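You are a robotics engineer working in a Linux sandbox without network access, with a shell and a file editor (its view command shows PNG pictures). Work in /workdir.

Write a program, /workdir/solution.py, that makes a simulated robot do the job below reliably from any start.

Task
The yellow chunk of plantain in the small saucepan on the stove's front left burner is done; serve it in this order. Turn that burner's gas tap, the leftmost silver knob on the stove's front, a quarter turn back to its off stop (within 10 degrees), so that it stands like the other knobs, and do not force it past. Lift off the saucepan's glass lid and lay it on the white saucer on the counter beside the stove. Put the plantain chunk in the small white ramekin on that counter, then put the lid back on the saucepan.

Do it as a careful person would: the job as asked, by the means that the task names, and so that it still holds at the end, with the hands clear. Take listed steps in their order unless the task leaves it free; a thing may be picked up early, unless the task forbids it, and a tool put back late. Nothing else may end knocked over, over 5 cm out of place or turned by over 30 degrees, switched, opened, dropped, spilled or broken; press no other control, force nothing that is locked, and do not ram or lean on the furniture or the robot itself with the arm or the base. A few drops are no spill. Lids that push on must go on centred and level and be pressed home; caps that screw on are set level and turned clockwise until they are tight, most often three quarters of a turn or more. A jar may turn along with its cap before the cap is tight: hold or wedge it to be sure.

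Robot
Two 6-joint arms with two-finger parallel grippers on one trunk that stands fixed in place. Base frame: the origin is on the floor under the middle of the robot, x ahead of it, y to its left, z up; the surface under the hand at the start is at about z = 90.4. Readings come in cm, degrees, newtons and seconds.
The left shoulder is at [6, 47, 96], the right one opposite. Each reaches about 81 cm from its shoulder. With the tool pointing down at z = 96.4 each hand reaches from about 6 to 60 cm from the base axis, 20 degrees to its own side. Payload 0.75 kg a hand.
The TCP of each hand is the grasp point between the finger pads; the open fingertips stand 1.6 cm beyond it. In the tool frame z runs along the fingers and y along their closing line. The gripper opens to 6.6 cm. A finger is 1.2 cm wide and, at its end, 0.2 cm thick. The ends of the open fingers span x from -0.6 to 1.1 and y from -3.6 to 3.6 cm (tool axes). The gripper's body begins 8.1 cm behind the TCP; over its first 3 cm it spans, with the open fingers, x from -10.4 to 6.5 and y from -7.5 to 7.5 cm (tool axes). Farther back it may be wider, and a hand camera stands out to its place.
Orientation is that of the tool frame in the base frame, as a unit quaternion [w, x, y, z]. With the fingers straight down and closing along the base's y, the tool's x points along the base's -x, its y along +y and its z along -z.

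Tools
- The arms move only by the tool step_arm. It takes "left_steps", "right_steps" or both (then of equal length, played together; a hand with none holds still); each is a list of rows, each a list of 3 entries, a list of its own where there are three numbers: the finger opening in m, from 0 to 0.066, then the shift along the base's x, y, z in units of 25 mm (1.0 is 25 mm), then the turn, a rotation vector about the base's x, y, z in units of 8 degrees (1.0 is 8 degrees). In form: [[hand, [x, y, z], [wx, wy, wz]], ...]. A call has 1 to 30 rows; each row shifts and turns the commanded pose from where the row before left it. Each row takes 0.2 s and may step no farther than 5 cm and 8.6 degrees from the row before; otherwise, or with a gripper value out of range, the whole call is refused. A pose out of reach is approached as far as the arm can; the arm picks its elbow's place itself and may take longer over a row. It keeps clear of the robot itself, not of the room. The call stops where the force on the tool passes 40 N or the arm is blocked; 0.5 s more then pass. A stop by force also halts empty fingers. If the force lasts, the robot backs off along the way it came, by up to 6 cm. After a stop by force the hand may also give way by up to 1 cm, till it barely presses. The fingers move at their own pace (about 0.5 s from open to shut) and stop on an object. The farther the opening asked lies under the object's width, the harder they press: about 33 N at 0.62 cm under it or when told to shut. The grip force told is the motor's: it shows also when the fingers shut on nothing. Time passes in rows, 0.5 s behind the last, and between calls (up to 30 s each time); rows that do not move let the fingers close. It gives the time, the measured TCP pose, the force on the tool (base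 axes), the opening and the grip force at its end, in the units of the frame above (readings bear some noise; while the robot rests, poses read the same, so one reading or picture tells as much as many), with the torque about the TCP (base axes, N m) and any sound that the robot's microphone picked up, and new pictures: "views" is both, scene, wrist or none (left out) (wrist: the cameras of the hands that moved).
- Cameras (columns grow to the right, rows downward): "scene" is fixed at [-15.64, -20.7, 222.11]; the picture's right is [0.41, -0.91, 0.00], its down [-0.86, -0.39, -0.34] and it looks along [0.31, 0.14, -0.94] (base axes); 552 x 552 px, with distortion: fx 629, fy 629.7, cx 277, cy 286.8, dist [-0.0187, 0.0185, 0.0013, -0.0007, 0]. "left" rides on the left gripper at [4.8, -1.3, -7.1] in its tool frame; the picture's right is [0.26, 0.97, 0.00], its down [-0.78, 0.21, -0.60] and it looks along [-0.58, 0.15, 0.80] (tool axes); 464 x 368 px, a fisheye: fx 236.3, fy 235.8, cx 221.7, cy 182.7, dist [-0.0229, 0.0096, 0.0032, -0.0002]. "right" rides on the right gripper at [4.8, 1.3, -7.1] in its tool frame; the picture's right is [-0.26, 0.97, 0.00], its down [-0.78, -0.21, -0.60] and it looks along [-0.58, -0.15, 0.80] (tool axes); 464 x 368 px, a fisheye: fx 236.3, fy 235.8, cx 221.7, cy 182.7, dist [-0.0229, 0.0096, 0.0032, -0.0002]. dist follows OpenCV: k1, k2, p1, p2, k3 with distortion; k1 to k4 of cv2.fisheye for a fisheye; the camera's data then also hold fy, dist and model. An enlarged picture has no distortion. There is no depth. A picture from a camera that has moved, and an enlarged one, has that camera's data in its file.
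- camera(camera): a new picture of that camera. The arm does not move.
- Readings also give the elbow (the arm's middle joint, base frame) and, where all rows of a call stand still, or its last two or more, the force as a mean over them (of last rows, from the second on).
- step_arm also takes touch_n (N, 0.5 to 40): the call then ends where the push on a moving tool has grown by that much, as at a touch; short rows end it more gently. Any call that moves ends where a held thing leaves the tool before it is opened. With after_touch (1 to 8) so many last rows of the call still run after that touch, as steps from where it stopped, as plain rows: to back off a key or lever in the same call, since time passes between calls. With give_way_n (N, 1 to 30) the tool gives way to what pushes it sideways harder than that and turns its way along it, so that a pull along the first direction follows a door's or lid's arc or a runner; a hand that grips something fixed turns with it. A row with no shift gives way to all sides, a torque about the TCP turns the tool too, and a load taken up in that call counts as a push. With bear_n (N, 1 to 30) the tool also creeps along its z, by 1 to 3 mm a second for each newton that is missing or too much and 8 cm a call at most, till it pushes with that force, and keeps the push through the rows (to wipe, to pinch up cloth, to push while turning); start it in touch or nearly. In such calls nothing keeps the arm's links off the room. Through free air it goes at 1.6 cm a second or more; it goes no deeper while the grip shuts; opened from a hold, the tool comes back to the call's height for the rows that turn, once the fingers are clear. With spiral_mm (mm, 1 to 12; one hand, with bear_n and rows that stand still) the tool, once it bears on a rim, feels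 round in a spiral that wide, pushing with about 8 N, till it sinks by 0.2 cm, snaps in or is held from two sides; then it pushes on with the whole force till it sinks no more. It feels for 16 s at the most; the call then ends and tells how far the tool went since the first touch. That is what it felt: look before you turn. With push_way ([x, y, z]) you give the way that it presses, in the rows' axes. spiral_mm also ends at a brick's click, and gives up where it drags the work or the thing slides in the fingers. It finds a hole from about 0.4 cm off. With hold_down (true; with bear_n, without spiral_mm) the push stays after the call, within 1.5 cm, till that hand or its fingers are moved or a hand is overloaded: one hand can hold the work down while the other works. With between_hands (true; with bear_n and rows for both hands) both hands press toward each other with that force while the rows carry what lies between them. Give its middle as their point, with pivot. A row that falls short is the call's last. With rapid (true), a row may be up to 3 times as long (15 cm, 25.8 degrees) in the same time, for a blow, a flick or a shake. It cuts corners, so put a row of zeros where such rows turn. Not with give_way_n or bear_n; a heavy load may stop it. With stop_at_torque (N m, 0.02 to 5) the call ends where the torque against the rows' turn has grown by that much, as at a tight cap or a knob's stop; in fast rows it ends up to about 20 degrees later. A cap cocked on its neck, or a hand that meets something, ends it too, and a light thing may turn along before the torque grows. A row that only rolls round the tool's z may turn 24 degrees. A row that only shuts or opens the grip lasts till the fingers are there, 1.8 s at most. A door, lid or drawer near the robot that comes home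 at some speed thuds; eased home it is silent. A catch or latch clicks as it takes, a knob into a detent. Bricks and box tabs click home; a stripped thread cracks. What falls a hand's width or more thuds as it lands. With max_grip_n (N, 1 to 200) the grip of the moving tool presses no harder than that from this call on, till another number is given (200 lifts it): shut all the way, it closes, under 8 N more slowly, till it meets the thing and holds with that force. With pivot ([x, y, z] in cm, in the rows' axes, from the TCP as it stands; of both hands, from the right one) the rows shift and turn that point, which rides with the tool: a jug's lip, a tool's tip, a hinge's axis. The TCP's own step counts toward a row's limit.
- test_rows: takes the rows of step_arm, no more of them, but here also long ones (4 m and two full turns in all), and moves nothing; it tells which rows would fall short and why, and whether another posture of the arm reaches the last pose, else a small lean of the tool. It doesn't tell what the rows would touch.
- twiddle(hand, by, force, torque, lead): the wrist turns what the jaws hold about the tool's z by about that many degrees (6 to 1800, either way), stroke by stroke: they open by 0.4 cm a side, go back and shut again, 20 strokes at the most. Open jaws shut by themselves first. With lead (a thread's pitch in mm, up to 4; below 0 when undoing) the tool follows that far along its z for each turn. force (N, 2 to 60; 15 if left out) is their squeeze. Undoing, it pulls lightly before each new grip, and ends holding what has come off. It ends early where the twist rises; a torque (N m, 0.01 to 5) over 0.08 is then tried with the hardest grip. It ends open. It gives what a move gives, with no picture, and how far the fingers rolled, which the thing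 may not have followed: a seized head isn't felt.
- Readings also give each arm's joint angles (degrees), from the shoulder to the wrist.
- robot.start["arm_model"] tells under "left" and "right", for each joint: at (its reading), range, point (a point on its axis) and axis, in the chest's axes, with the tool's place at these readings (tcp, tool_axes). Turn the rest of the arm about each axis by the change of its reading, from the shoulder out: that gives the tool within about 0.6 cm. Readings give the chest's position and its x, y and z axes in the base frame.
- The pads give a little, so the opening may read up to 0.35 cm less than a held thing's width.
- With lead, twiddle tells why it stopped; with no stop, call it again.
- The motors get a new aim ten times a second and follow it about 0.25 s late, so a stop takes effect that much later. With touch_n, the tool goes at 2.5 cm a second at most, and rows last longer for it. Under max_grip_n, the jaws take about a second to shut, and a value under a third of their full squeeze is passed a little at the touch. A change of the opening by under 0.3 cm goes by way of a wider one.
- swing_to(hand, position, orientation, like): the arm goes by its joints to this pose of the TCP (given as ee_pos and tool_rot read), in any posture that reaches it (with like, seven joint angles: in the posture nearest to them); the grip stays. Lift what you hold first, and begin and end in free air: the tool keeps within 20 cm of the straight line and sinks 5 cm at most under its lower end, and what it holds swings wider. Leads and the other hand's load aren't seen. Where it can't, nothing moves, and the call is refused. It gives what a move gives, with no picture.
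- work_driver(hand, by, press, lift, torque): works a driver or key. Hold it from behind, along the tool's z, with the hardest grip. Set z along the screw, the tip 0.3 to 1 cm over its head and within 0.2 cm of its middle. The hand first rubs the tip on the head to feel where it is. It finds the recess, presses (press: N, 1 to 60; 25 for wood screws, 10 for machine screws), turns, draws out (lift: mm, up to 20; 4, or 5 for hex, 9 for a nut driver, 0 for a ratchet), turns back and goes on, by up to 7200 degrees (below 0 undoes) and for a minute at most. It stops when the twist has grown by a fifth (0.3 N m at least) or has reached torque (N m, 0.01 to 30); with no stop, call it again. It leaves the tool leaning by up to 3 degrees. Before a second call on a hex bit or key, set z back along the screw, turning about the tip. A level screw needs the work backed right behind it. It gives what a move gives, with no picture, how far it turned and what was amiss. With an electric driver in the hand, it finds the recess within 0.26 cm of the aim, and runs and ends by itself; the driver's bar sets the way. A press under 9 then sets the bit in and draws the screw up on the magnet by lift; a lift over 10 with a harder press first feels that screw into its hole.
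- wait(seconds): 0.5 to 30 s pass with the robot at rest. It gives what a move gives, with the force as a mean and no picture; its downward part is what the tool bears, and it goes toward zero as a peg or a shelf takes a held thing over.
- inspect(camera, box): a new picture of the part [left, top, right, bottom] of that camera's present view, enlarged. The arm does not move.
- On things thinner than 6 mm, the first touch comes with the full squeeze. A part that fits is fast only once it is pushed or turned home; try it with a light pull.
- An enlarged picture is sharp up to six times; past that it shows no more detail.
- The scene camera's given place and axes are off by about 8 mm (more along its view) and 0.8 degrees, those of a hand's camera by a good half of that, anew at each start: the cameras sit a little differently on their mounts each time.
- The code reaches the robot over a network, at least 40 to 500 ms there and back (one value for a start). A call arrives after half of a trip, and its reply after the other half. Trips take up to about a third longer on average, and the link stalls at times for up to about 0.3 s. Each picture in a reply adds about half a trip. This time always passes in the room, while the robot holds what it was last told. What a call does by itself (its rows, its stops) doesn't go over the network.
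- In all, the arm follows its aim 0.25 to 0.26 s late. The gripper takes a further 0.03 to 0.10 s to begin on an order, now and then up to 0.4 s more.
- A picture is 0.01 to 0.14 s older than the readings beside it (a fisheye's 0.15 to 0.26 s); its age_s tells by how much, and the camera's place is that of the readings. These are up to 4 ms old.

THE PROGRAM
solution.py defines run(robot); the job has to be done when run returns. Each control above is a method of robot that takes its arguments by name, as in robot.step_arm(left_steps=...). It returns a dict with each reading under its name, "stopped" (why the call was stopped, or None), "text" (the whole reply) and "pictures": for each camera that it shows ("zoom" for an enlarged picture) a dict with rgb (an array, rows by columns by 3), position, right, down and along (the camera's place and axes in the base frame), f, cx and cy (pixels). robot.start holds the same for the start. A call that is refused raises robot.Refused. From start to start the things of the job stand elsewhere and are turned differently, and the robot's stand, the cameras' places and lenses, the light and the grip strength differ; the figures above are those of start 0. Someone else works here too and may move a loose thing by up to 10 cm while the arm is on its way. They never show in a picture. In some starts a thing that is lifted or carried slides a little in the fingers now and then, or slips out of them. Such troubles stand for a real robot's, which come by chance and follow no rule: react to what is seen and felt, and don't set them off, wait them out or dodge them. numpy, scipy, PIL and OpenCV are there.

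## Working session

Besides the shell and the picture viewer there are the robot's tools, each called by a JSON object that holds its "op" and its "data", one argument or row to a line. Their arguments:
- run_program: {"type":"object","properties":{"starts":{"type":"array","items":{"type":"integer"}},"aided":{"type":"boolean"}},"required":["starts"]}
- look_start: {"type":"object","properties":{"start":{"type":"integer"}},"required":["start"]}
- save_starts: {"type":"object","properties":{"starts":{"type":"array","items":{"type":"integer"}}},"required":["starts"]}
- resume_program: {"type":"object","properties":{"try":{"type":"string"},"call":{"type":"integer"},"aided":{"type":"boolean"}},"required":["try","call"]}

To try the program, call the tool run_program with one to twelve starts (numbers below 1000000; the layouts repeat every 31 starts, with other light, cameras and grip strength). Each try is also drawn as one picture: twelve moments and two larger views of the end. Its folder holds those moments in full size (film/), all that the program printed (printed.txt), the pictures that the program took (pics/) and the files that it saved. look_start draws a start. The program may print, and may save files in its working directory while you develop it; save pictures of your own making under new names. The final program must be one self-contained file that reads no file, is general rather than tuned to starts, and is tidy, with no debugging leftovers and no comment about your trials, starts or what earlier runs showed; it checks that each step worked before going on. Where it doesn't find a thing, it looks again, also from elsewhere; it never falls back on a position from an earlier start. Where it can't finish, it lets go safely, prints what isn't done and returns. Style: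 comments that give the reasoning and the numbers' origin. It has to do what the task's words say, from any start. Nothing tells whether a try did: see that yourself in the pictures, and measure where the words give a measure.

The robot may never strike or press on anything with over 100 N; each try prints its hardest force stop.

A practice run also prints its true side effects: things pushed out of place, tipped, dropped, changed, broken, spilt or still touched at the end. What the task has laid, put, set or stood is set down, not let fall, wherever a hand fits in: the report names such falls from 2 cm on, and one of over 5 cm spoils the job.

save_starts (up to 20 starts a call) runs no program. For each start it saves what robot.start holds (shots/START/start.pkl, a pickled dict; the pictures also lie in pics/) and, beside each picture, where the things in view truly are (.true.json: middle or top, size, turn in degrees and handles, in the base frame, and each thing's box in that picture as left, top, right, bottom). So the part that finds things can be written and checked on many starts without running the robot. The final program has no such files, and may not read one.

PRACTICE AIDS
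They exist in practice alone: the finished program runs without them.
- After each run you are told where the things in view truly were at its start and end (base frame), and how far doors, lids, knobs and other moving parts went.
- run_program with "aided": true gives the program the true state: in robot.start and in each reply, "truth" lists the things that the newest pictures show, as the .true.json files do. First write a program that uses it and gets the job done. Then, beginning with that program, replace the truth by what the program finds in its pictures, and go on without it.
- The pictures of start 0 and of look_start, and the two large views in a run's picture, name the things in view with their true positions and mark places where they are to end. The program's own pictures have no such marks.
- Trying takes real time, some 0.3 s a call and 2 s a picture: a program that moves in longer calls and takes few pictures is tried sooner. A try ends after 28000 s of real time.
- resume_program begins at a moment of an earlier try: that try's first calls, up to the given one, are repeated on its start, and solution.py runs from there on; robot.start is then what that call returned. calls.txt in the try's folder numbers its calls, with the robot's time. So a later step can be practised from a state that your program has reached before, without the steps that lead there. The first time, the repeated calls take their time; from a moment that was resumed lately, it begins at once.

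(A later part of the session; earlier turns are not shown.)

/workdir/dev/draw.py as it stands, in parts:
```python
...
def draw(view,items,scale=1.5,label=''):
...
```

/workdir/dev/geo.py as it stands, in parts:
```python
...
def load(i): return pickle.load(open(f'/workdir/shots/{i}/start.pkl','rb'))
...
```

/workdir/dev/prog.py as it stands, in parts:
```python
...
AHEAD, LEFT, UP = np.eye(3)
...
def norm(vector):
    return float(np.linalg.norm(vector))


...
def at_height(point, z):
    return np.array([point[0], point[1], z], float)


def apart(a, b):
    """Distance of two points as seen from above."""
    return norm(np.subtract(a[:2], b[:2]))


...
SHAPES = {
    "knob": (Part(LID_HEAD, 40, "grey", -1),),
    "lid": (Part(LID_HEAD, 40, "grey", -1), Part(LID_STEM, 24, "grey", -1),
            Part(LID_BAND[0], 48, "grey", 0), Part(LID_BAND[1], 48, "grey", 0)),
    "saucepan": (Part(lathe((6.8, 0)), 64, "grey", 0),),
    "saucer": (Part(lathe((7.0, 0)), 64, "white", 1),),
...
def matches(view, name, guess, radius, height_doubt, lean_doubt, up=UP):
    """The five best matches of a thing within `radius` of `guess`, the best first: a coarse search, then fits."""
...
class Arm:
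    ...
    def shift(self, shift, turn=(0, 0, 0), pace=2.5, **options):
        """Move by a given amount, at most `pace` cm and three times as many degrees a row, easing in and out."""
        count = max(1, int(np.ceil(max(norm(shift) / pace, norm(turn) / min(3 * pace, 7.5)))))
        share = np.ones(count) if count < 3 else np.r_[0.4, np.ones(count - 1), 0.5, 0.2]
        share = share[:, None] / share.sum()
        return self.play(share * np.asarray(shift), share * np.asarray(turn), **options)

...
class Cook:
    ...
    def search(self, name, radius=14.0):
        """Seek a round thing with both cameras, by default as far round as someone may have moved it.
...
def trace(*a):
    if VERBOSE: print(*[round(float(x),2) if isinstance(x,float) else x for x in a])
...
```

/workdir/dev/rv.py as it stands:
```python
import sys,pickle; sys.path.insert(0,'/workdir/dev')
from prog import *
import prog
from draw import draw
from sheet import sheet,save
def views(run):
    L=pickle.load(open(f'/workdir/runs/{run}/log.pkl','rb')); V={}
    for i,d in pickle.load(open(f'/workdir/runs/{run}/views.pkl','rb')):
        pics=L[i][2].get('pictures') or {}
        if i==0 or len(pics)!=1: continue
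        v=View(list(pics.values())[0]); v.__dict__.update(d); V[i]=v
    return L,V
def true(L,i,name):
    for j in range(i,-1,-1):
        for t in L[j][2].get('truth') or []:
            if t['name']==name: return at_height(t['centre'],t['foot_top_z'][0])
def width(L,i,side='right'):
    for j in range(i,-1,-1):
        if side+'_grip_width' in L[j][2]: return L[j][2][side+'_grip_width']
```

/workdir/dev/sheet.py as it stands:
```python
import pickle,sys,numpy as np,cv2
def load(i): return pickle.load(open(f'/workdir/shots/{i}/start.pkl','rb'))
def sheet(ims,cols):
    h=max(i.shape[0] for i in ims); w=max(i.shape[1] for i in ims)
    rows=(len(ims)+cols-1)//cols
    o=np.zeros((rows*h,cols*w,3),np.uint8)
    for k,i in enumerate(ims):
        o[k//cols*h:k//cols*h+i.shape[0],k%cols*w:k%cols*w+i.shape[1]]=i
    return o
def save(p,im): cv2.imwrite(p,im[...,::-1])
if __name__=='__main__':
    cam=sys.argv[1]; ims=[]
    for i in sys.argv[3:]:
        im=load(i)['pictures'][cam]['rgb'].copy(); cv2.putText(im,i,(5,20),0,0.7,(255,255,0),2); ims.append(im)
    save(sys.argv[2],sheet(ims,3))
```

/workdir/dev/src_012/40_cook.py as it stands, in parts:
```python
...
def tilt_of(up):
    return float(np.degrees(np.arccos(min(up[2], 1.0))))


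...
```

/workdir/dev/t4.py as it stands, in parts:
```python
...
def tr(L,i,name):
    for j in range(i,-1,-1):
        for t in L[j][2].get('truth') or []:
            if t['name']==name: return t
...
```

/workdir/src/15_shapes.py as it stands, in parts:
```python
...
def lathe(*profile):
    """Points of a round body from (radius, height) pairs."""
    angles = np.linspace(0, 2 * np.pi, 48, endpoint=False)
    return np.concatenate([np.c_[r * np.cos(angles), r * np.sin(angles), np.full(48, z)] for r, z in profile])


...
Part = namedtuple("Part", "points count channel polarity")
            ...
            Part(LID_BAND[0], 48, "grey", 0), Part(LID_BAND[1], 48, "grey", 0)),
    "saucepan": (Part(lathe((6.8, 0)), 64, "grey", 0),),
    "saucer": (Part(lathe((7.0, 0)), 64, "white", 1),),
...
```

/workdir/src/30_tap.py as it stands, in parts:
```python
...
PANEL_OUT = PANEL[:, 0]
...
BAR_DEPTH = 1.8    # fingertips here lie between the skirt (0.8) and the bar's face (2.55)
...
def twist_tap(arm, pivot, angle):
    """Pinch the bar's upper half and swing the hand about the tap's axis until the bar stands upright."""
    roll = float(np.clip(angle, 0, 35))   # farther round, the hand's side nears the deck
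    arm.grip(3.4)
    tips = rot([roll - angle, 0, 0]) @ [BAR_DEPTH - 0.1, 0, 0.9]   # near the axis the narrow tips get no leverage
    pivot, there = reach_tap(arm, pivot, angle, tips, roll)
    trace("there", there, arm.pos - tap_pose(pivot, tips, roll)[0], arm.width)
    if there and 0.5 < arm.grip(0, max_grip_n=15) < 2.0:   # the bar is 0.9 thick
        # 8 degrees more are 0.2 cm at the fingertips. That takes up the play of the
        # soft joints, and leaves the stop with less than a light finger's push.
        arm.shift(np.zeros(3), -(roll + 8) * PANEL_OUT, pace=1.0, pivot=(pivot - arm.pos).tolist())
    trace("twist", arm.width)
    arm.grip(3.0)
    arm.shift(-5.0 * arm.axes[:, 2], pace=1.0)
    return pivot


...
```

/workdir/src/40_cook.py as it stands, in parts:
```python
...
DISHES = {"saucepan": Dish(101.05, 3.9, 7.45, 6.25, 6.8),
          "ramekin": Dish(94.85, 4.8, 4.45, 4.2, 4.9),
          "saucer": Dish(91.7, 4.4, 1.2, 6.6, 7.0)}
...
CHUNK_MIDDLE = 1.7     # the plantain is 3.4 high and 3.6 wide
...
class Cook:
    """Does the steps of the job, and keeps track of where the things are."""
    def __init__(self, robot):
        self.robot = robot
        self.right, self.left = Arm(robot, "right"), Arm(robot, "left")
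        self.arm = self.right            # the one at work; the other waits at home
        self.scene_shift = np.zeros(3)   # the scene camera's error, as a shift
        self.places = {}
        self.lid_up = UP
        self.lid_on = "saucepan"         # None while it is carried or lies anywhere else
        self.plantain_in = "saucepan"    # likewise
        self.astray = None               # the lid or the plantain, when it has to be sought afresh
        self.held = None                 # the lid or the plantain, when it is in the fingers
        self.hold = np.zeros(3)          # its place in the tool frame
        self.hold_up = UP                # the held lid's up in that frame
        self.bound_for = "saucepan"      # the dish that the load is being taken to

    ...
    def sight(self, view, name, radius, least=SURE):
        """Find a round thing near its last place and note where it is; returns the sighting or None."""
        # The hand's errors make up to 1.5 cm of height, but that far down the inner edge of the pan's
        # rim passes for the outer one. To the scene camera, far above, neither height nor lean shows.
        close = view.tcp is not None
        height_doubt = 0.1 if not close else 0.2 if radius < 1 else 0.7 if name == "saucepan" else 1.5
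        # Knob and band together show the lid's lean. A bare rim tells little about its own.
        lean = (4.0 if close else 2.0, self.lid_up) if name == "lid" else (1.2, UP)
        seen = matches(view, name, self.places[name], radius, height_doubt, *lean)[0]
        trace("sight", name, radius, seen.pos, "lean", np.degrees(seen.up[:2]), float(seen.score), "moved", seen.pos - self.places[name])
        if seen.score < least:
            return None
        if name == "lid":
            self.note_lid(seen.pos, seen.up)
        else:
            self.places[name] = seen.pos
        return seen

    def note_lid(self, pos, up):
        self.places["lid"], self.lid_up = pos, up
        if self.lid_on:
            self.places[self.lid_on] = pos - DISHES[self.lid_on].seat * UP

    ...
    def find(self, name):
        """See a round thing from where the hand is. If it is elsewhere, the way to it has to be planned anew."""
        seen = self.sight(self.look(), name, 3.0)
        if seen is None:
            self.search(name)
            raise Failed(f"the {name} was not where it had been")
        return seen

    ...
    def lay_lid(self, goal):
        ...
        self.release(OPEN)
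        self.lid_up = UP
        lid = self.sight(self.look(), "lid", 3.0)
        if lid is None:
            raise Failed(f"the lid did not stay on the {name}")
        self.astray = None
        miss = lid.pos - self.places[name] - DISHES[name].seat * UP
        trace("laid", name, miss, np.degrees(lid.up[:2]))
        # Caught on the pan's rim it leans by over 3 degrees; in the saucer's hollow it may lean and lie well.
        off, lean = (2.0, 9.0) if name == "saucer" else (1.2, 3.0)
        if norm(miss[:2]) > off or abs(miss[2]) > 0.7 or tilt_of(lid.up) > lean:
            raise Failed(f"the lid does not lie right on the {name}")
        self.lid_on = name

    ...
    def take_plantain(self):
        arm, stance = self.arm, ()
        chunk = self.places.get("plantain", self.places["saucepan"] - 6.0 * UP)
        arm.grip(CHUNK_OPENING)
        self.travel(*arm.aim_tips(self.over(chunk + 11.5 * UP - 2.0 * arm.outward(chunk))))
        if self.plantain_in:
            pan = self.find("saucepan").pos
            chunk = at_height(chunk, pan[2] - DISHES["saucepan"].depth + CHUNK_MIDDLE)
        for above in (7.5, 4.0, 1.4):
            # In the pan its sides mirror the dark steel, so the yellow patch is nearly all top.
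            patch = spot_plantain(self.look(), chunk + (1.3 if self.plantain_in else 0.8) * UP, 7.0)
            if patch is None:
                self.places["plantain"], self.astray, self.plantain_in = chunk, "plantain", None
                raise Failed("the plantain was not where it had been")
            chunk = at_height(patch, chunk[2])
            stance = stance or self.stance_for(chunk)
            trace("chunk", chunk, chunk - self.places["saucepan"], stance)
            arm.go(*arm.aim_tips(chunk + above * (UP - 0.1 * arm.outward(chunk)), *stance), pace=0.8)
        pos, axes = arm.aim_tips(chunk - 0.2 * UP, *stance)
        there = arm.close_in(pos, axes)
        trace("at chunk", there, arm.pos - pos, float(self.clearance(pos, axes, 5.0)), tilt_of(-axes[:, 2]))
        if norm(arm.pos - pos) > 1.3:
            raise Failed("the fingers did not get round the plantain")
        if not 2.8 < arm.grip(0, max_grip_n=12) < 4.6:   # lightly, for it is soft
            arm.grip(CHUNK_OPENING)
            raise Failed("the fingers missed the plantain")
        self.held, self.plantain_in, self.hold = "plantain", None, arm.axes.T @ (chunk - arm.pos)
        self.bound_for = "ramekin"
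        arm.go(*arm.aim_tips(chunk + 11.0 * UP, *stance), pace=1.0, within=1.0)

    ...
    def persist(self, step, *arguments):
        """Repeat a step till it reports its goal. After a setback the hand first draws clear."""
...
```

```bash
cd /workdir; cat > dev/ed.py <<'E'
class Ed:
    def __init__(s,p): s.p='/workdir/'+p; s.s=open(s.p).read()
    def rep(s,a,b,n=1):
        assert s.s.count(a)==n,(a,s.s.count(a)); s.s=s.s.replace(a,b); open(s.p,'w').write(s.s)
E
cd dev; python3 - <<'E'
from ed import Ed
e=Ed('src/15_shapes.py')
e.rep('"saucepan": (Part(lathe((6.8, 0)), 64, "grey", 0),),','"saucepan": (Part(lathe((6.9, -0.2)), 64, "grey", 0),),')
e=Ed('src/40_cook.py')
e.rep('''        self.lid_up = UP
        self.lid_on = "saucepan" ''','''        self.pan_unmoved = True          # since the lid on it showed its place
        self.lid_up = UP
        self.lid_on = "saucepan" ''')
e.rep('''        if name == "lid":
            self.note_lid(seen.pos, seen.up)
        else:
            self.places[name] = seen.pos
        return seen
''','''        if name == "saucepan":
            # Its shiny rim may mislead by 1 cm, while the arm finds back to the lid's first place to 0.15 cm.
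            self.pan_unmoved &= apart(seen.pos, self.places[name]) < 1.3
        if name == "lid":
            self.note_lid(seen.pos, seen.up)
        elif name != "saucepan" or not self.pan_unmoved:
            self.places[name] = seen.pos if radius > 1 else (seen.pos + self.places[name]) / 2
        return seen
''')
e.rep('''        # Caught on the pan's rim it leans by over 3 degrees; in the saucer's hollow it may lean and lie well.
        off, lean = (2.0, 9.0) if name == "saucer" else (1.2, 3.0)
        if norm(miss[:2]) > off or abs(miss[2]) > 0.7 or tilt_of(lid.up) > lean:
''','''        # With its skirt caught on the pan's rim it leans by 4 degrees, and the sight is good to 1.5.
        # In the saucer's hollow it may lean and yet lie well.
        off, lean = {"saucepan": (1.2, 2.2), "ramekin": (1.2, 4.0), "saucer": (2.0, 9.0)}[name]
        if norm(miss[:2]) > off or abs(miss[2]) > 0.7 or tilt_of(lid.up) > lean:
            self.pan_unmoved &= name != "saucepan"
''')
e.rep('''            pan = self.find("saucepan").pos
            chunk = at_height(chunk, pan[2] - DISHES["saucepan"].depth + CHUNK_MIDDLE)
''','''            self.find("saucepan")
            chunk = at_height(chunk, self.places["saucepan"][2] - DISHES["saucepan"].depth + CHUNK_MIDDLE)
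''')
e=Ed('src/30_tap.py')
e.rep('[BAR_DEPTH - 0.1, 0, 0.9]','[BAR_DEPTH + 0.1, 0, 0.9]')
e.rep('''pivot=(pivot - arm.pos).tolist())
''','''pivot=(pivot - arm.pos).tolist())
        arm.shift(0.5 * PANEL_OUT, pace=0.3)   # a fingertip resting on the skirt would drag it round as it opens
''')
E
cat > only_tap.py <<'E'

def run(robot):
    cook=Cook(robot); cook.persist(cook.close_tap)
E
cd ..; dev/build.sh dev
```

```text
(no output)
```

{"op": "run_program", "data": {
  "starts": [15,17,18],
  "aided": true
}}

```text
start 15: the program ran to its end; ended at 316 s after 234 calls; force stops 0; side effects: none; picture: runs/014_start15/film.png
truly, at the start (base frame, cm): front left burner knob middle [33.1, -32.4, 85.4], turned to 90.0 degrees (shut 0.0, open 160.0); saucepan lid middle [48.5, -35.8, 103.0], turned -90.0 degrees; saucer middle [57.1, -6.1, 90.9], turned 66.0 degrees; fried plantain chunk middle [48.5, -35.8, 95.3], turned -90.0 degrees; ramekin middle [40.2, -7.5, 92.5], turned -67.0 degrees; saucepan middle [46.1, -41.7, 97.5], turned -112.0 degrees; spark button middle [33.5, -26.0, 85.1], slid to -0.0 (shut 0.0, open 0.4); back left burner knob middle [33.1, -39.9, 85.4], turned to 0.0 degrees (shut 0.0, open 160.0); oven knob middle [33.1, -50.0, 85.4], turned to 0.0 degrees (shut 0.0, open 210.0)
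truly, at the end (base frame, cm): front left burner knob middle [33.1, -32.4, 85.4], turned to -0.0 degrees (shut 0.0, open 160.0); saucepan lid middle [48.3, -36.0, 103.0], turned -88.0 degrees; saucer middle [57.1, -6.1, 90.9], turned 65.0 degrees; fried plantain chunk middle [40.3, -7.4, 92.1], turned -56.0 degrees; ramekin middle [40.2, -7.5, 92.5], turned -67.0 degrees; saucepan middle [46.0, -41.7, 97.5], turned -111.0 degrees; spark button middle [33.5, -26.0, 85.1], slid to -0.0 (shut 0.0, open 0.4); back left burner knob middle [33.1, -39.9, 85.4], turned to 0.0 degrees (shut 0.0, open 160.0); oven knob middle [33.1, -50.0, 85.4], turned to 0.0 degrees (shut 0.0, open 210.0)
truly, parts that move: front left burner knob turns from 0 (shut) to 160 (open) degrees: 90 at the start, -0 to 90 on the way, -0 at the end; spark button slides from 0 (shut) to 4 (open) mm: -0 at the start, -0 to -0 on the way, -0 at the end; back left burner knob turns from 0 (shut) to 160 (open) degrees: 0 at the start, 0 to 0 on the way, 0 at the end; oven knob turns from 0 (shut) to 210 (open) degrees: 0 at the start, 0 to 0 on the way, 0 at the end; back right burner knob turns from 0 (shut) to 160 (open) degrees: 0 at the start, 0 to 0 on the way, 0 at the end; front right burner knob turns from 0 (shut) to 160 (open) degrees: 0 at the start, 0 to 0 on the way, 0 at the end; oven door turns from 0 (shut) to 88 (open) degrees: -0 at the start, -0 to -0 on the way, -0 at the end; hood fan turns from 0 (shut) to 360 (open) degrees: 0 at the start, 0 to 0 on the way, 0 at the end

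start 17: the program ran to its end; ended at 241 s after 144 calls; force stops 0; side effects: none; picture: runs/014_start17/film.png
truly, at the start (base frame, cm): front left burner knob middle [28.1, -27.4, 85.4], turned to 90.0 degrees (shut 0.0, open 160.0); saucepan lid middle [43.5, -30.8, 103.0], turned -90.0 degrees; saucer middle [57.5, -8.6, 90.9], turned 99.0 degrees; fried plantain chunk middle [43.5, -30.8, 95.3], turned -90.0 degrees; ramekin middle [37.3, -1.7, 92.5], turned -93.0 degrees; saucepan middle [41.1, -36.7, 97.5], turned -112.0 degrees; back left burner knob middle [28.1, -34.9, 85.4], turned to 0.0 degrees (shut 0.0, open 160.0); spark button middle [28.5, -21.0, 85.1], slid to -0.0 (shut 0.0, open 0.4); oven knob middle [28.1, -45.0, 85.4], turned to 0.0 degrees (shut 0.0, open 210.0); stew pot lid middle [47.5, -59.0, 104.3], turned -90.0 degrees; back right burner knob middle [28.1, -54.8, 85.4], turned to 0.0 degrees (shut 0.0, open 160.0); stew pot middle [47.5, -59.0, 97.7], turned -30.0 degrees; tall pot lid middle [68.5, -31.8, 108.0], turned -90.0 degrees; gas valve middle [20.0, -70.8, 116.8], turned to -0.0 degrees (shut 0.0, open 90.0); tall pot middle [68.5, -31.8, 99.6], turned -70.0 degrees
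truly, at the end (base frame, cm): front left burner knob middle [28.1, -27.4, 85.4], turned to -0.0 degrees (shut 0.0, open 160.0); saucepan lid middle [43.4, -30.7, 103.0], turned -90.0 degrees; saucer middle [57.5, -8.5, 90.9], turned 99.0 degrees; fried plantain chunk middle [37.2, -1.7, 92.1], turned -59.0 degrees; ramekin middle [37.3, -1.7, 92.5], turned -93.0 degrees; saucepan middle [41.1, -36.7, 97.5], turned -112.0 degrees; back left burner knob middle [28.1, -34.9, 85.4], turned to 0.0 degrees (shut 0.0, open 160.0); spark button middle [28.5, -21.0, 85.1], slid to -0.0 (shut 0.0, open 0.4); oven knob middle [28.1, -45.0, 85.4], turned to 0.0 degrees (shut 0.0, open 210.0); stew pot lid middle [47.5, -59.0, 104.3], turned -90.0 degrees; stew pot middle [47.5, -59.0, 97.7], turned -30.0 degrees; back right burner knob middle [28.1, -54.8, 85.4], turned to 0.0 degrees (shut 0.0, open 160.0); tall pot lid middle [68.5, -31.8, 108.0], turned -90.0 degrees; gas valve middle [20.0, -70.8, 116.8], turned to -0.0 degrees (shut 0.0, open 90.0); tall pot middle [68.5, -31.8, 99.6], turned -70.0 degrees
truly, parts that move: front left burner knob turns from 0 (shut) to 160 (open) degrees: 90 at the start, -0 to 90 on the way, -0 at the end; back left burner knob turns from 0 (shut) to 160 (open) degrees: 0 at the start, 0 to 0 on the way, 0 at the end; spark button slides from 0 (shut) to 4 (open) mm: -0 at the start, -0 to -0 on the way, -0 at the end; oven knob turns from 0 (shut) to 210 (open) degrees: 0 at the start, 0 to 0 on the way, 0 at the end; back right burner knob turns from 0 (shut) to 160 (open) degrees: 0 at the start, 0 to 0 on the way, 0 at the end; gas valve turns from 0 (shut) to 90 (open) degrees: -0 at the start, -0 to -0 on the way, -0 at the end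; front right burner knob turns from 0 (shut) to 160 (open) degrees: 0 at the start, 0 to 0 on the way, 0 at the end; oven door turns from 0 (shut) to 88 (open) degrees: -0 at the start, -0 to -0 on the way, -0 at the end

start 18: the program ran to its end; ended at 327 s after 223 calls; force stops 0; side effects: none; picture: runs/014_start18/film.png
truly, at the start (base frame, cm): front left burner knob middle [38.1, -17.4, 85.4], turned to 90.0 degrees (shut 0.0, open 160.0); saucepan lid middle [53.5, -20.8, 103.0], turned -90.0 degrees; saucer middle [60.6, 14.4, 90.9], turned 88.0 degrees; fried plantain chunk middle [53.5, -20.8, 95.3], turned -90.0 degrees; ramekin middle [45.4, 2.1, 92.5], turned 93.0 degrees; saucepan middle [51.1, -26.7, 97.5], turned -112.0 degrees; back left burner knob middle [38.1, -24.9, 85.4], turned to 0.0 degrees (shut 0.0, open 160.0); spark button middle [38.5, -11.0, 85.1], slid to -0.0 (shut 0.0, open 0.4); oven knob middle [38.1, -35.0, 85.4], turned to 0.0 degrees (shut 0.0, open 210.0); gas valve middle [30.0, -60.8, 116.8], turned to -0.0 degrees (shut 0.0, open 90.0); back right burner knob middle [38.1, -44.8, 85.4], turned to 0.0 degrees (shut 0.0, open 160.0); stew pot lid middle [57.5, -49.0, 104.3], turned -90.0 degrees
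truly, at the end (base frame, cm): front left burner knob middle [38.1, -17.4, 85.4], turned to -0.0 degrees (shut 0.0, open 160.0); saucepan lid middle [53.6, -20.7, 103.0], turned -90.0 degrees; saucer middle [60.8, 14.4, 90.9], turned 88.0 degrees; fried plantain chunk middle [45.9, 3.2, 92.1], turned -69.0 degrees; ramekin middle [45.2, 2.1, 92.5], turned 92.0 degrees; saucepan middle [51.1, -26.7, 97.5], turned -112.0 degrees; back left burner knob middle [38.1, -24.9, 85.4], turned to 0.0 degrees (shut 0.0, open 160.0); spark button middle [38.5, -11.0, 85.1], slid to -0.0 (shut 0.0, open 0.4); oven knob middle [38.1, -35.0, 85.4], turned to 0.0 degrees (shut 0.0, open 210.0); gas valve middle [30.0, -60.8, 116.8], turned to -0.0 degrees (shut 0.0, open 90.0); back right burner knob middle [38.1, -44.8, 85.4], turned to 0.0 degrees (shut 0.0, open 160.0); stew pot lid middle [57.5, -49.0, 104.3], turned -90.0 degrees
truly, parts that move: front left burner knob turns from 0 (shut) to 160 (open) degrees: 90 at the start, -0 to 90 on the way, -0 at the end; back left burner knob turns from 0 (shut) to 160 (open) degrees: 0 at the start, 0 to 0 on the way, 0 at the end; spark button slides from 0 (shut) to 4 (open) mm: -0 at the start, -0 to -0 on the way, -0 at the end; oven knob turns from 0 (shut) to 210 (open) degrees: 0 at the start, 0 to 0 on the way, 0 at the end; gas valve turns from 0 (shut) to 90 (open) degrees: -0 at the start, -0 to -0 on the way, -0 at the end; back right burner knob turns from 0 (shut) to 160 (open) degrees: 0 at the start, 0 to 0 on the way, 0 at the end; front right burner knob turns from 0 (shut) to 160 (open) degrees: 0 at the start, 0 to 0 on the way, 0 at the end; oven door turns from 0 (shut) to 88 (open) degrees: -0 at the start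, -0 to -0 on the way, -0 at the end
```

```bash
cd /workdir; cat > dev/sum.py <<'E'
# summary of aided runs: truth of the tap per call, and key trace lines
import sys,glob,os,re,pickle,numpy as np
for d in sorted(glob.glob(f'/workdir/runs/{sys.argv[1]}_start*'),key=os.path.getmtime):
    print('==',os.path.basename(d),open(d+'/printed.txt').read().strip()[:300])
    L=pickle.load(open(d+'/log.pkl','rb')); seq=[]
    for i,(n,k,r,who) in enumerate(L):
        t=[t for t in (r.get('truth') or []) if t['name']=='front left burner knob']
        if t and (not seq or abs(seq[-1][1]-t[0]['now'])>0.5): seq.append((i,t[0]['now'],'>'.join(w for w in who.split('>') if w in('tip_tap','twist_tap','grip','close_in'))))
    print(' tap:',' '.join(f'{i}:{a:.0f}({w})' for i,a,w in seq))
    pat=sys.argv[2] if len(sys.argv)>2 else 'SETBACK|STOP|SOUND|EXC|laid|served|at chunk|at ramekin|fallen'
    for l in open(d+'/trace.txt'):
        if re.search(pat,l): print(' ',l.rstrip()[:170])
E
python3 dev/sum.py 014
```

```text
== 014_start17 
 tap: 0:90() 18:28(tip_tap) 32:-0(twist_tap)
  #73 laid saucer [0.1  0.23 0.08] [-0.17 -0.65]
  #86 at chunk True [ 0.12 -0.06 -0.04] 0.64 8.00
  #101 at ramekin True [ 0.02 -0.05 -0.14] [ 0.12  0.16 -2.45] 8.00
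  #106 served [ 0.    0.21 -1.8 ]
  #142 laid saucepan [-0.23  0.17  0.04] [0.17 0.09]
== 014_start15 
 tap: 0:90() 19:32(tip_tap) 20:30(tip_tap) 32:30(twist_tap>grip) 33:-0(twist_tap)
  #76 laid saucer [ 0.21 -0.08 -0.13] [ 0.86 -0.61]
  #91 at chunk True [-0.03  0.03 -0.2 ] 0.31 8.00
  #93 STOP stopped in row 11 (right hand): the held thing left the tool; the commanded pose is now the measured one persist>move_plantain>take_plantain>go>shift>play
  #93 SETBACK the right arm was stopped: stopped in row 11 (right hand): the held thing left the tool; the commanded pose is now the measured one
  #94 SETBACK the plantain slipped out of the fingers
  #107 fallen plantain [ 48.53 -36.52  95.44]
  #118 at chunk True [-0.    0.15  0.08] 0.24 8.00
  #134 at ramekin True [ 0.01 -0.04 -0.04] [ 0.13  0.15 -2.45] 8.00
  #139 served [ 0.25  0.18 -1.8 ]
  #174 laid saucepan [-0.11 -0.1   0.4 ] [-2.37  0.99]
  #174 SETBACK the lid does not lie right on the saucepan
  #203 laid saucepan [ 0.06 -0.12  0.25] [-0.55  2.38]
  #203 SETBACK the lid does not lie right on the saucepan
  #232 laid saucepan [ 0.02 -0.08  0.15] [-0.08  1.47]
== 014_start18 
 tap: 0:90() 19:22(tip_tap) 20:14(tip_tap) 34:14(twist_tap>grip) 35:-0(twist_tap)
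  #76 laid ramekin [-0.22  0.14 -0.19] [-0.18  0.16]
  #114 laid saucer [ 0.36 -0.16  0.01] [-2.11  1.3 ]
  #129 at chunk True [-0.12  0.06 -0.03] 0.63 5.00
  #145 at ramekin False [ 0.   -0.1  -0.83] [ 0.39  0.49 -1.75] 25.00
  #150 served [ 0.56  1.2  -1.8 ]
  #187 laid ramekin [ 0.06 -0.06 -0.34] [-0.71  0.78]
  #221 laid saucepan [0.09 0.02 0.13] [-0.12  0.25]
```

```bash
cd /workdir/dev; python3 - <<'E'
from t4 import *
L,V=views('014_start15')
for i in (166,168,169,170,174,180,182,184,198,203,227,232):
    t=tr(L,i,'saucepan lid'); print(i,L[i][3].split('>')[-3:],t['centre'],t['tilt'],t['foot_top_z'])
for i in range(88,96):
    t=tr(L,i,'fried plantain chunk'); r=L[i][2]; print(i,t['centre'],t['tilt'],r['right_ee_pos'],r['right_grip_width'],r['right_grasp_force'],r['time'])
print(L[93][2]['text'][:900])
ims=[]
for i in (174,203,232):
    v=V[i]; t=np.array(tr(L,i,'saucepan lid')['centre'])+1.95*UP
    ms=matches(v,'lid',t,3.0,1.5,4.0)
    for s in ms[:3]: print(i,s.pos-t,np.degrees(s.up[:2]),'%.2f'%s.score)
    ims.append(draw(v,[(SHAPES['lid'],ms[0].pos,ms[0].up,(255,0,0))],1.5,str(i)))
save('a.png',sheet(ims,3))
E
sed -n '/#174/,$p' ../runs/014_start15/trace.txt | grep -E "sight lid|held" | cut -c1-130
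```

```text
166 ['go', 'shift', 'play'] [48.4, -35.7, 105.1] 0 [102.3, 107.9]
168 ['go', 'shift', 'play'] [48.4, -35.8, 103.8] 0 [101.0, 106.6]
169 ['lay_lid', 'lower', 'play'] [48.5, -35.8, 103.4] 1 [100.5, 106.2]
170 ['release', 'grip', 'play'] [48.5, -35.7, 103.2] 2 [100.1, 106.3]
174 ['lay_lid', 'look', 'look'] [48.5, -35.7, 103.2] 2 [100.1, 106.3]
180 ['find', 'look', 'look'] [48.5, -35.7, 103.2] 2 [100.1, 106.3]
182 ['find', 'look', 'look'] [48.5, -35.7, 103.2] 2 [100.1, 106.3]
184 ['close_in', 'shift', 'play'] [48.5, -35.7, 103.2] 2 [100.1, 106.3]
198 ['lay_lid', 'lower', 'play'] [48.4, -36.0, 103.3] 2 [100.3, 106.3]
203 ['lay_lid', 'look', 'look'] [48.3, -35.9, 103.1] 1 [100.2, 106.0]
227 ['lay_lid', 'lower', 'play'] [48.3, -36.1, 103.2] 2 [100.2, 106.3]
232 ['lay_lid', 'look', 'look'] [48.3, -36.0, 103.0] 0 [100.3, 105.8]
#174 sight lid 3.00 [ 48.54 -35.92 105.11] lean [-2.37  0.99] 0.54 moved [-0.14 -0.17 -0.03]
#178 sight lid 3.00 [ 48.57 -36.33 105.07] lean [-2.34  2.33] 0.62 moved [ 0.03 -0.41 -0.04]
#180 sight lid 3.00 [ 48.58 -36.16 105.16] lean [-2.65  2.54] 0.66 moved [0.   0.17 0.09]
#182 sight lid 3.00 [ 48.55 -36.01 105.09] lean [-2.68  2.2 ] 0.63 moved [-0.02  0.15 -0.07]
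#187 held [ 0.   -0.   -0.06] lean [-2.18  2.48] 0.49 3.88
#190 held [-0.01 -0.   -0.06] lean [ 0.12 -0.11] 0.47 3.88
#192 held [ 0.    0.   -0.07] lean [-1.69 -0.56] 0.45 3.88
#194 held [ 0.    0.01 -0.07] lean [-0.77 -0.02] 0.48 3.88
#196 held [-0.01  0.   -0.04] lean [0.07 0.1 ] 0.50 3.88
#203 sight lid 3.00 [ 48.45 -36.37 105.16] lean [-0.55  2.38] 0.64 moved [-0.04 -0.15  0.  ]
#207 sight lid 3.00 [ 48.37 -36.44 105.35] lean [-1.17  2.36] 0.61 moved [-0.08 -0.07  0.19]
#209 sight lid 3.00 [ 48.47 -36.34 105.07] lean [-0.93  2.3 ] 0.61 moved [ 0.1   0.1  -0.28]
#211 sight lid 3.00 [ 48.45 -36.22 104.98] lean [-0.88  2.26] 0.61 moved [-0.01  0.12 -0.09]
#216 held [-0.14 -0.01  0.26] lean [-0.5   2.17] 0.49 3.94
#219 held [-0.15 -0.    0.25] lean [-0.32 -0.28] 0.48 3.94
#221 held [-0.15  0.01  0.26] lean [-1.1  -0.35] 0.46 3.94
#223 held [-0.15  0.    0.25] lean [-0.97 -0.26] 0.48 3.94
#225 held [-0.15 -0.01  0.28] lean [0.25 0.05] 0.48 3.94
#232 sight lid 3.00 [ 48.41 -36.48 105.09] lean [-0.08  1.47] 0.63 moved [-0.05 -0.13  0.03]Traceback (most recent call last):
  File "<stdin>", line 6, in <module>
KeyError: 'right_ee_pos'
```

View /workdir/dev/a.png

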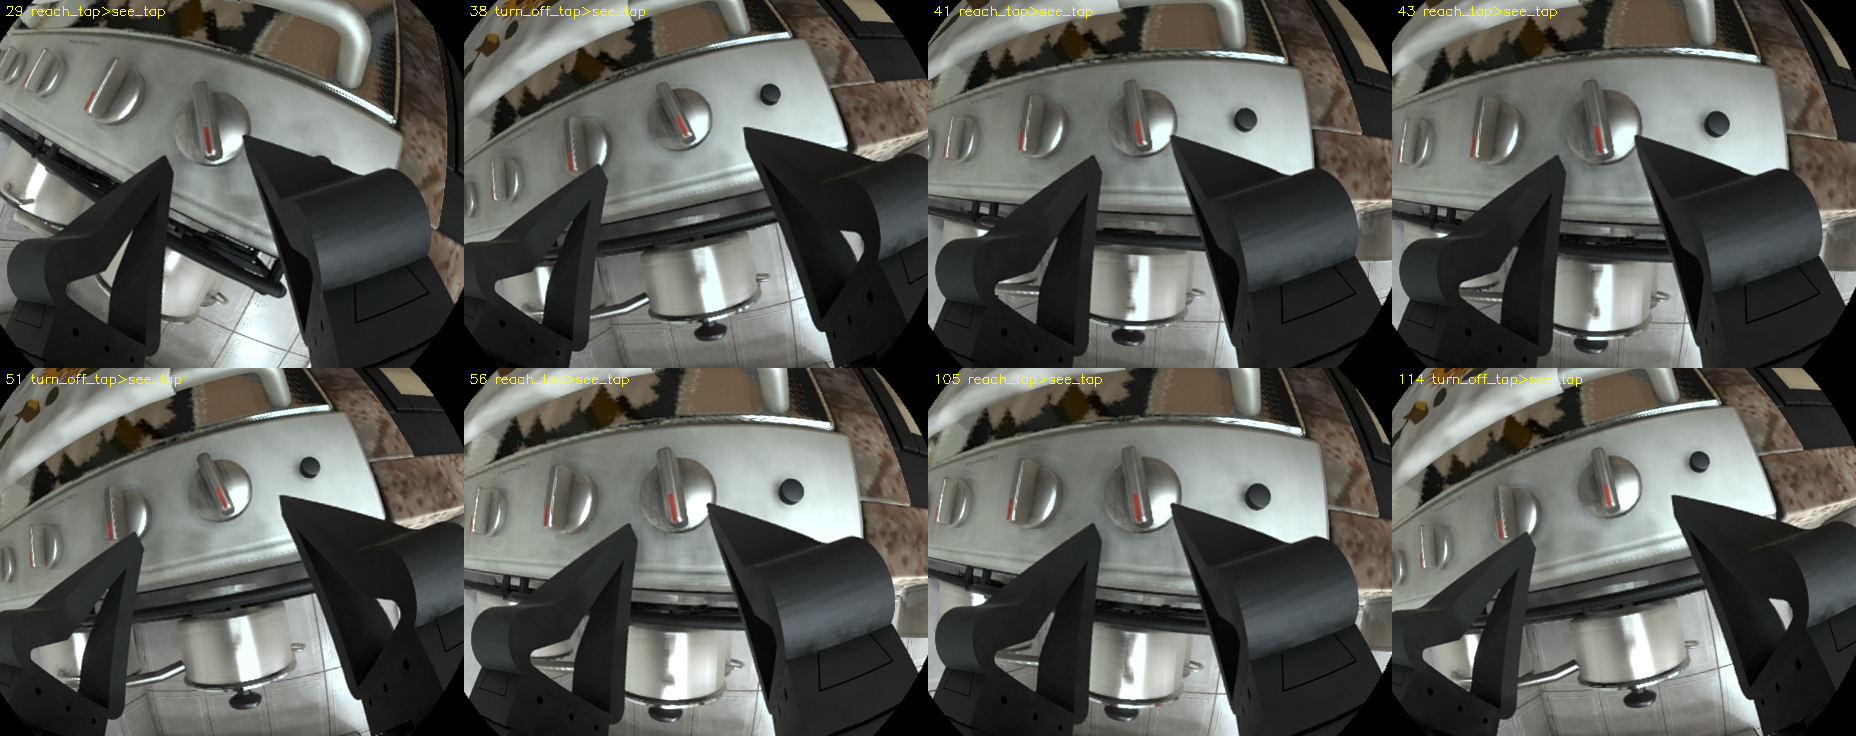

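```bash
cd /workdir; sed -n '165,172p' runs/014_start15/calls.txt | cut -c1-200; cat > solution.py <<'E'
import numpy as np
np.set_printoptions(precision=2,suppress=True)
def run(robot):
    S={'r':robot.start}
    def pos(): return np.array(S['r']['right_ee_pos'])
    def play(rows,g=0.0,**k):
        S['r']=robot.step_arm(right_steps=[[g,(np.array(r)/2.5).tolist(),[0,0,0]] for r in rows],**k); return S['r']
    def go(p):
        for _ in range(2):
            d=p-pos(); n=max(2,int(np.ceil(np.linalg.norm(d)/0.5))); play([d/n]*n)
    def show(tag):
        T={t['name']:t for t in S['r']['truth']}; l=T['saucepan lid']; p=T['saucepan']
        print(tag,'tcp',pos()-p0,'lid',l['centre'],l['tilt'],'pan',p['centre'],p['yaw'],'t',S['r']['time'],S['r']['right_wrist_force'])
    p0=pos()
    for off in ((0,0),(0.5,0),(-0.7,0),(0,0.5),(0,-0.7),(0.5,0.5)):
        go(p0+[*off,1.2]); go(p0+[*off,0]); show(f'--- {off} over')
        play([np.zeros(3)]*6,bear_n=2,push_way=[0,0,-1]); show('lowered')
        r=play([np.zeros(3)]*6,bear_n=4,push_way=[0,0,-1],spiral_mm=7); show('spiral'); print('   ',r['stopped'],'|',r['text'].split('\n')[0][:300])
        play([np.zeros(3)]*3,g=0.05); show('open')
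        play([np.zeros(3)]*3,g=0.0)
E
```

```text
165 225.2 s camera
166 227.2 s step_arm
167 227.3 s camera
168 229.2 s step_arm
169 231.0 s step_arm
170 233.3 s step_arm
171 235.1 s step_arm
172 236.1 s step_arm
```

{"op": "resume_program", "data": {
  "try": "014_start15",
  "call": 168,
  "aided": true
}}

```text
start 15: the program ran to its end; ended at 392 s after 48 calls; force stops 0; side effects: saucepan lid is still touched; picture: runs/015_start15/film.png
truly, at the start (base frame, cm): front left burner knob middle [33.1, -32.4, 85.4], turned to 90.0 degrees (shut 0.0, open 160.0); saucepan lid middle [48.5, -35.8, 103.0], turned -90.0 degrees; saucer middle [57.1, -6.1, 90.9], turned 66.0 degrees; fried plantain chunk middle [48.5, -35.8, 95.3], turned -90.0 degrees; ramekin middle [40.2, -7.5, 92.5], turned -67.0 degrees; saucepan middle [46.1, -41.7, 97.5], turned -112.0 degrees; spark button middle [33.5, -26.0, 85.1], slid to -0.0 (shut 0.0, open 0.4); back left burner knob middle [33.1, -39.9, 85.4], turned to 0.0 degrees (shut 0.0, open 160.0); oven knob middle [33.1, -50.0, 85.4], turned to 0.0 degrees (shut 0.0, open 210.0)
truly, at the end (base frame, cm): front left burner knob middle [33.1, -32.4, 85.4], turned to -0.0 degrees (shut 0.0, open 160.0); saucepan lid middle [48.3, -36.1, 103.2], turned -82.0 degrees; saucer middle [57.1, -6.1, 90.9], turned 65.0 degrees; fried plantain chunk middle [40.3, -7.4, 92.1], turned -56.0 degrees; ramekin middle [40.2, -7.5, 92.5], turned -67.0 degrees; saucepan middle [45.0, -41.5, 97.5], turned -115.0 degrees; tall pot lid middle [73.5, -36.8, 108.0], turned -90.0 degrees; back left burner knob middle [33.1, -39.9, 85.4], turned to 0.0 degrees (shut 0.0, open 160.0); tall pot middle [73.5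, -36.8, 99.6], turned -70.0 degrees; spark button middle [33.5, -26.0, 85.1], slid to -0.0 (shut 0.0, open 0.4); stew pot lid middle [52.5, -64.0, 104.3], turned -90.0 degrees; oven knob middle [33.1, -50.0, 85.4], turned to 0.0 degrees (shut 0.0, open 210.0); stew pot middle [52.5, -64.0, 97.7], turned -30.0 degrees; back right burner knob middle [33.1, -59.8, 85.4], turned to 0.0 degrees (shut 0.0, open 160.0)
truly, parts that move: front left burner knob turns from 0 (shut) to 160 (open) degrees: 90 at the start, -0 to 90 on the way, -0 at the end; spark button slides from 0 (shut) to 4 (open) mm: -0 at the start, -0 to -0 on the way, -0 at the end; back left burner knob turns from 0 (shut) to 160 (open) degrees: 0 at the start, 0 to 0 on the way, 0 at the end; oven knob turns from 0 (shut) to 210 (open) degrees: 0 at the start, 0 to 0 on the way, 0 at the end; back right burner knob turns from 0 (shut) to 160 (open) degrees: 0 at the start, 0 to 0 on the way, 0 at the end; front right burner knob turns from 0 (shut) to 160 (open) degrees: 0 at the start, 0 to 0 on the way, 0 at the end; oven door turns from 0 (shut) to 88 (open) degrees: -0 at the start, -0 to -0 on the way, -0 at the end
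41.5, 97.5] -116.0 t 254.2 [-5.0, -4.1, 1.7]
--- (0.5, 0) over tcp [ 0.53  0.02 -0.13] lid [48.9, -35.8, 104.1] 0 pan [44.9, -41.1, 97.5] -116.0 t 260.8 [3.4, 1.7, 6.3]
lowered tcp [ 0.69  0.04 -0.6 ] lid [49.1, -35.8, 103.7] 0 pan [44.9, -41.1, 97.5] -116.0 t 262.6 [7.7, 2.8, 12.4]
spiral tcp [ 0.99 -0.36 -1.05] lid [49.6, -36.3, 103.3] 5 pan [46.1, -41.8, 97.5] -116.0 t 279.4 [0.8, 3.9, 6.9]
    None | time: 279.4
open tcp [ 0.95 -0.65 -1.13] lid [49.5, -36.1, 103.2] 6 pan [46.1, -41.7, 97.5] -116.0 t 280.8 [2.0, 2.3, 6.2]
--- (-0.7, 0) over tcp [-0.76  0.07 -0.25] lid [47.9, -35.8, 104.2] 5 pan [45.1, -41.7, 97.5] -113.0 t 287.7 [14.8, 5.3, 4.1]
lowered tcp [-0.77 -0.01 -0.91] lid [47.9, -35.9, 103.5] 5 pan [45.1, -41.7, 97.5] -113.0 t 289.5 [15.7, 5.1, 5.0]
spiral tcp [-0.36 -1.02 -1.24] lid [48.4, -37.0, 103.2] 6 pan [45.2, -42.5, 97.5] -113.0 t 307.3 [16.6, 6.3, 12.5]
    None | time: 307.3
open tcp [-0.39 -1.36 -1.19] lid [48.2, -36.7, 103.2] 5 pan [45.1, -42.4, 97.5] -112.0 t 308.7 [13.8, 3.4, 11.1]
--- (0, 0.5) over tcp [ 0.03  0.6  -0.17] lid [48.7, -35.3, 104.2] 5 pan [45.2, -42.6, 97.5] -111.0 t 315.5 [3.3, 1.7, 6.0]
lowered tcp [ 0.13  0.67 -0.34] lid [48.8, -35.2, 104.1] 5 pan [45.2, -42.6, 97.5] -111.0 t 317.3 [2.8, 1.5, 6.1]
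spiral tcp [ 0.66  0.16 -0.71] lid [49.4, -35.7, 103.7] 5 pan [44.9, -42.2, 98.1] -114.0 t 334.5 [-1.4, -1.0, 7.0]
    None | time: 334.5
open tcp [ 0.61  0.   -0.88] lid [49.1, -35.6, 103.4] 13 pan [45.0, -41.8, 97.5] -114.0 t 335.9 [-2.6, -1.6, 6.4]
--- (0, -0.7) over tcp [-0.07 -0.68 -0.16] lid [48.5, -36.6, 104.2] 10 pan [44.7, -42.0, 97.5] -113.0 t 342.6 [18.2, 3.5, 3.3]
lowered tcp [-0.08 -0.69 -0.8 ] lid [48.4, -36.6, 103.5] 10 pan [44.7, -42.0, 97.5] -113.0 t 344.4 [14.1, 3.6, 6.0]
spiral tcp [-0.2   0.23 -1.13] lid [48.0, -35.8, 103.2] 6 pan [44.7, -41.4, 97.5] -115.0 t 362.0 [-4.7, -1.9, 17.1]
    None | time: 362.0
open tcp [-0.03  0.11 -1.1 ] lid [48.1, -35.4, 103.2] 6 pan [44.7, -41.0, 97.5] -114.0 t 363.6 [-6.4, -3.2, 13.4]
--- (0.5, 0.5) over tcp [ 0.54  0.58 -0.13] lid [48.8, -35.4, 104.2] 4 pan [45.0, -41.3, 97.5] -114.0 t 370.2 [4.9, 0.6, 6.0]
lowered tcp [ 0.6   0.6  -0.72] lid [48.8, -35.4, 103.6] 5 pan [45.0, -41.1, 97.5] -115.0 t 372.0 [5.2, 0.5, 9.2]
spiral tcp [ 0.24 -0.41 -1.14] lid [48.5, -36.4, 103.2] 6 pan [45.0, -41.8, 97.5] -117.0 t 388.8 [17.1, -0.3, 11.5]
    None | time: 388.8
open tcp [ 0.11 -0.34 -1.07] lid [48.3, -35.9, 103.2] 5 pan [45.0, -41.5, 97.5] -115.0 t 390.2 [9.6, -2.1, 8.6]
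```

```bash
cd /workdir/dev; python3 - <<'E'
from t4 import *
L,V=views('014_start15')
last=None
for i in range(len(L)):
    t=tr(L,i,'saucepan'); k=(t['centre'],t['yaw'])
    if k!=last: print('pan',i,k,L[i][3]); last=k
for i in range(88,96):
    t=tr(L,i,'fried plantain chunk'); r=L[i][2]
    if 'right_ee_pos' in r: print(i,t['centre'],t['tilt'],r['right_ee_pos'],r['right_grip_width'],r['right_grasp_force'],r['time'])
print(L[93][2]['text'][:900])
E
grep -E "chunk|sight saucepan|patch" ../runs/014_start15/trace.txt | head -24 | cut -c1-150; python3 lg.py rows 014_start15 84 94 | cut -c1-170
```

```text
pan 0 ([46.1, -41.7, 97.5], -112.0) 
pan 90 ([46.0, -41.7, 97.5], -111.0) persist>move_plantain>take_plantain>close_in>shift>play
pan 91 ([45.9, -41.7, 97.5], -109.0) persist>move_plantain>take_plantain>close_in>shift>play
pan 169 ([46.0, -41.7, 97.6], -109.0) persist>move_lid>lay_lid>lower>play
pan 170 ([45.9, -41.6, 97.5], -111.0) persist>move_lid>lay_lid>release>grip>play
pan 185 ([46.0, -41.6, 97.5], -111.0) persist>move_lid>take_lid>grip>play
pan 186 ([45.9, -41.6, 97.5], -110.0) persist>move_lid>take_lid>go>shift>play
pan 214 ([46.0, -41.7, 97.5], -111.0) persist>move_lid>take_lid>grip>play
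89 [48.5, -35.8, 95.3] 0 [48.32, -35.97, 98.13] 4.97 0.1 121.3
90 [48.4, -35.8, 95.3] 0 [48.62, -35.9, 96.84] 4.97 0.1 123.2
91 [48.0, -35.7, 95.3] 0 [48.42, -35.87, 96.28] 4.94 0.1 124.0
92 [48.4, -35.9, 95.3] 0 [48.41, -35.86, 96.11] 3.47 11.4 126.0
93 [48.2, -36.1, 95.3] 0 [48.36, -35.79, 101.86] 1.12 0.1 128.6
94 [48.2, -36.1, 95.3] 0 [48.24, -35.83, 105.37] 0.0 2.4 130.6
95 [48.2, -36.1, 95.3] 0 [48.08, -35.88, 110.68] 0.0 1.6 132.6
time: 128.6
left_ee_pos: [30.04, 47.07, 115.78]
left_tool_rot: [-0.004, 0.0, 1.0, -0.001]
left_wrist_force: [0.3, -0.2, -0.4]
left_moment: [-0.01, 0.01, 0.02]
left_grip_width: 6.59
left_grasp_force: 0.1
left_joint angles: [-0.2, -19.2, 0.0, 90.8, 0.1, 109.0, -0.2]
left_elbow: [1.55, 47.08, 126.28]
right_ee_pos: [48.36, -35.79, 101.86]
right_tool_rot: [0.043, -0.515, 0.856, -0.033]
right_wrist_force: [8.9, 2.7, 7.9]
right_moment: [-0.17, 0.35, -0.03]
right_grip_width: 1.12
right_grasp_force: 0.1
right_joint angles: [16.0, 11.7, 0.0, 82.9, -2.5, 79.7, -45.8]
right_elbow: [17.49, -43.79, 124.31]
right joints allow a turn about the tool's z of: [220.0, -130.0]
chest position: [0.0, 0.0, 95.99]
chest axes: [[1.0, 0.0, 0.0], [0.0, 1.0, 0.0], [0.0, 0.0, 1.0]]
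stopped in row 11 (right hand): the held thing left the tool; the commanded pose is now the measured one
#83 sight saucepan 3.00 [ 48.54 -36.43 100.98] lean [-0.2   1.22] 0.67 moved [-0.12 -0.61  0.16]
#84 patch [ 48.65 -36.48  96.36] 9.56 1.22
#84 chunk [ 48.65 -36.48  95.06] [-0.01 -0.66 -5.75] (8, 0, -45)
#86 patch [ 48.46 -36.24  96.36] 8.70 1.22
#86 chunk [ 48.46 -36.24  95.06] [-0.2  -0.42 -5.75] (8, 0, -45)
#88 patch [ 48.52 -36.1   96.36] 8.35 1.29
#88 patch [ 57.52 -29.62  96.36] 7.95 6.18
#88 chunk [ 48.52 -36.1   95.06] [-0.14 -0.28 -5.75] (8, 0, -45)
#91 at chunk True [-0.03  0.03 -0.2 ] 0.31 8.00
#99 patch [ 49.34 -35.84  94.  ] 18.02 3.44
#104 patch [ 49.4  -36.22  94.  ] 11.78 1.13
#107 patch [ 48.92 -36.82  94.  ] 15.11 2.71
#110 sight saucepan 3.00 [ 48.12 -36.33 101.05] lean [-0.25  1.1 ] 0.65 moved [-0.54 -0.51  0.24]
#111 patch [ 48.29 -36.66  96.36] 9.91 1.28
#111 chunk [ 48.29 -36.66  95.06] [-0.37 -0.84 -5.75] (8, 0, 0)
#113 patch [ 48.21 -36.49  96.36] 9.64 1.25
#113 chunk [ 48.21 -36.49  95.06] [-0.44 -0.67 -5.75] (8, 0, 0)
#115 patch [ 48.1  -36.32  96.36] 9.13 1.31
#115 patch [ 58.86 -33.56  96.36] 12.05 11.73
#115 chunk [ 48.1  -36.32  95.06] [-0.56 -0.5  -5.75] (8, 0, 0)
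#118 at chunk True [-0.    0.15  0.08] 0.24 8.00
#139 patch [40.81 -7.76 93.59] 9.09 1.16
#161 sight saucepan 3.00 [ 47.98 -36.02 100.68] lean [-0.36  0.54] 0.58 moved [-0.68 -0.2  -0.13]
#163 sight saucepan 0.80 [ 48.3  -35.81 100.82] lean [-0.3   0.37] 0.53 moved [-0.36  0.01  0.01]
85 r take_plantain>go d [ 1.11 -0.05 -3.86] w44 p [47.48, -36.54, 104.92] F [9.2, 3.7, 7.4] g 4.97 0.2 
87 r take_plantain>go d [ 0.53  0.4  -4.24] w1 p [47.91, -36.28, 101.15] F [3.8, -0.2, 7.7] g 4.97 0.0 
89 r take_plantain>go d [ 0.41  0.35 -3.07] w1 p [48.32, -35.97, 98.13] F [4.4, 0.2, 7.1] g 4.97 0.1 
90 r take_plantain>close_in d [ 0.13  0.07 -1.65] w0 p [48.62, -35.9, 96.84] F [6.1, 0.9, 11.0] g 4.97 0.1 
91 r take_plantain>close_in d [-0.15 -0.   -0.32] w0 p [48.42, -35.87, 96.28] F [5.8, 0.4, 9.6] g 4.94 0.1 
92 r move_plantain>take_plantain>grip d [0. 0. 0.] w0 p [48.41, -35.86, 96.11] F [1.3, -0.5, 5.0] g 3.47 11.4 
93 r take_plantain>go d [ 0.04 -0.04 11.57] w0 p [48.36, -35.79, 101.86] F [8.9, 2.7, 7.9] g 1.12 0.1 stopped in row 11 (right hand): the held thing left the tool
94 r persist d [-0.14 -0.03  4.49] w0 p [48.24, -35.83, 105.37] F [-8.8, -2.0, -10.2] g 0.0 2.4 
```

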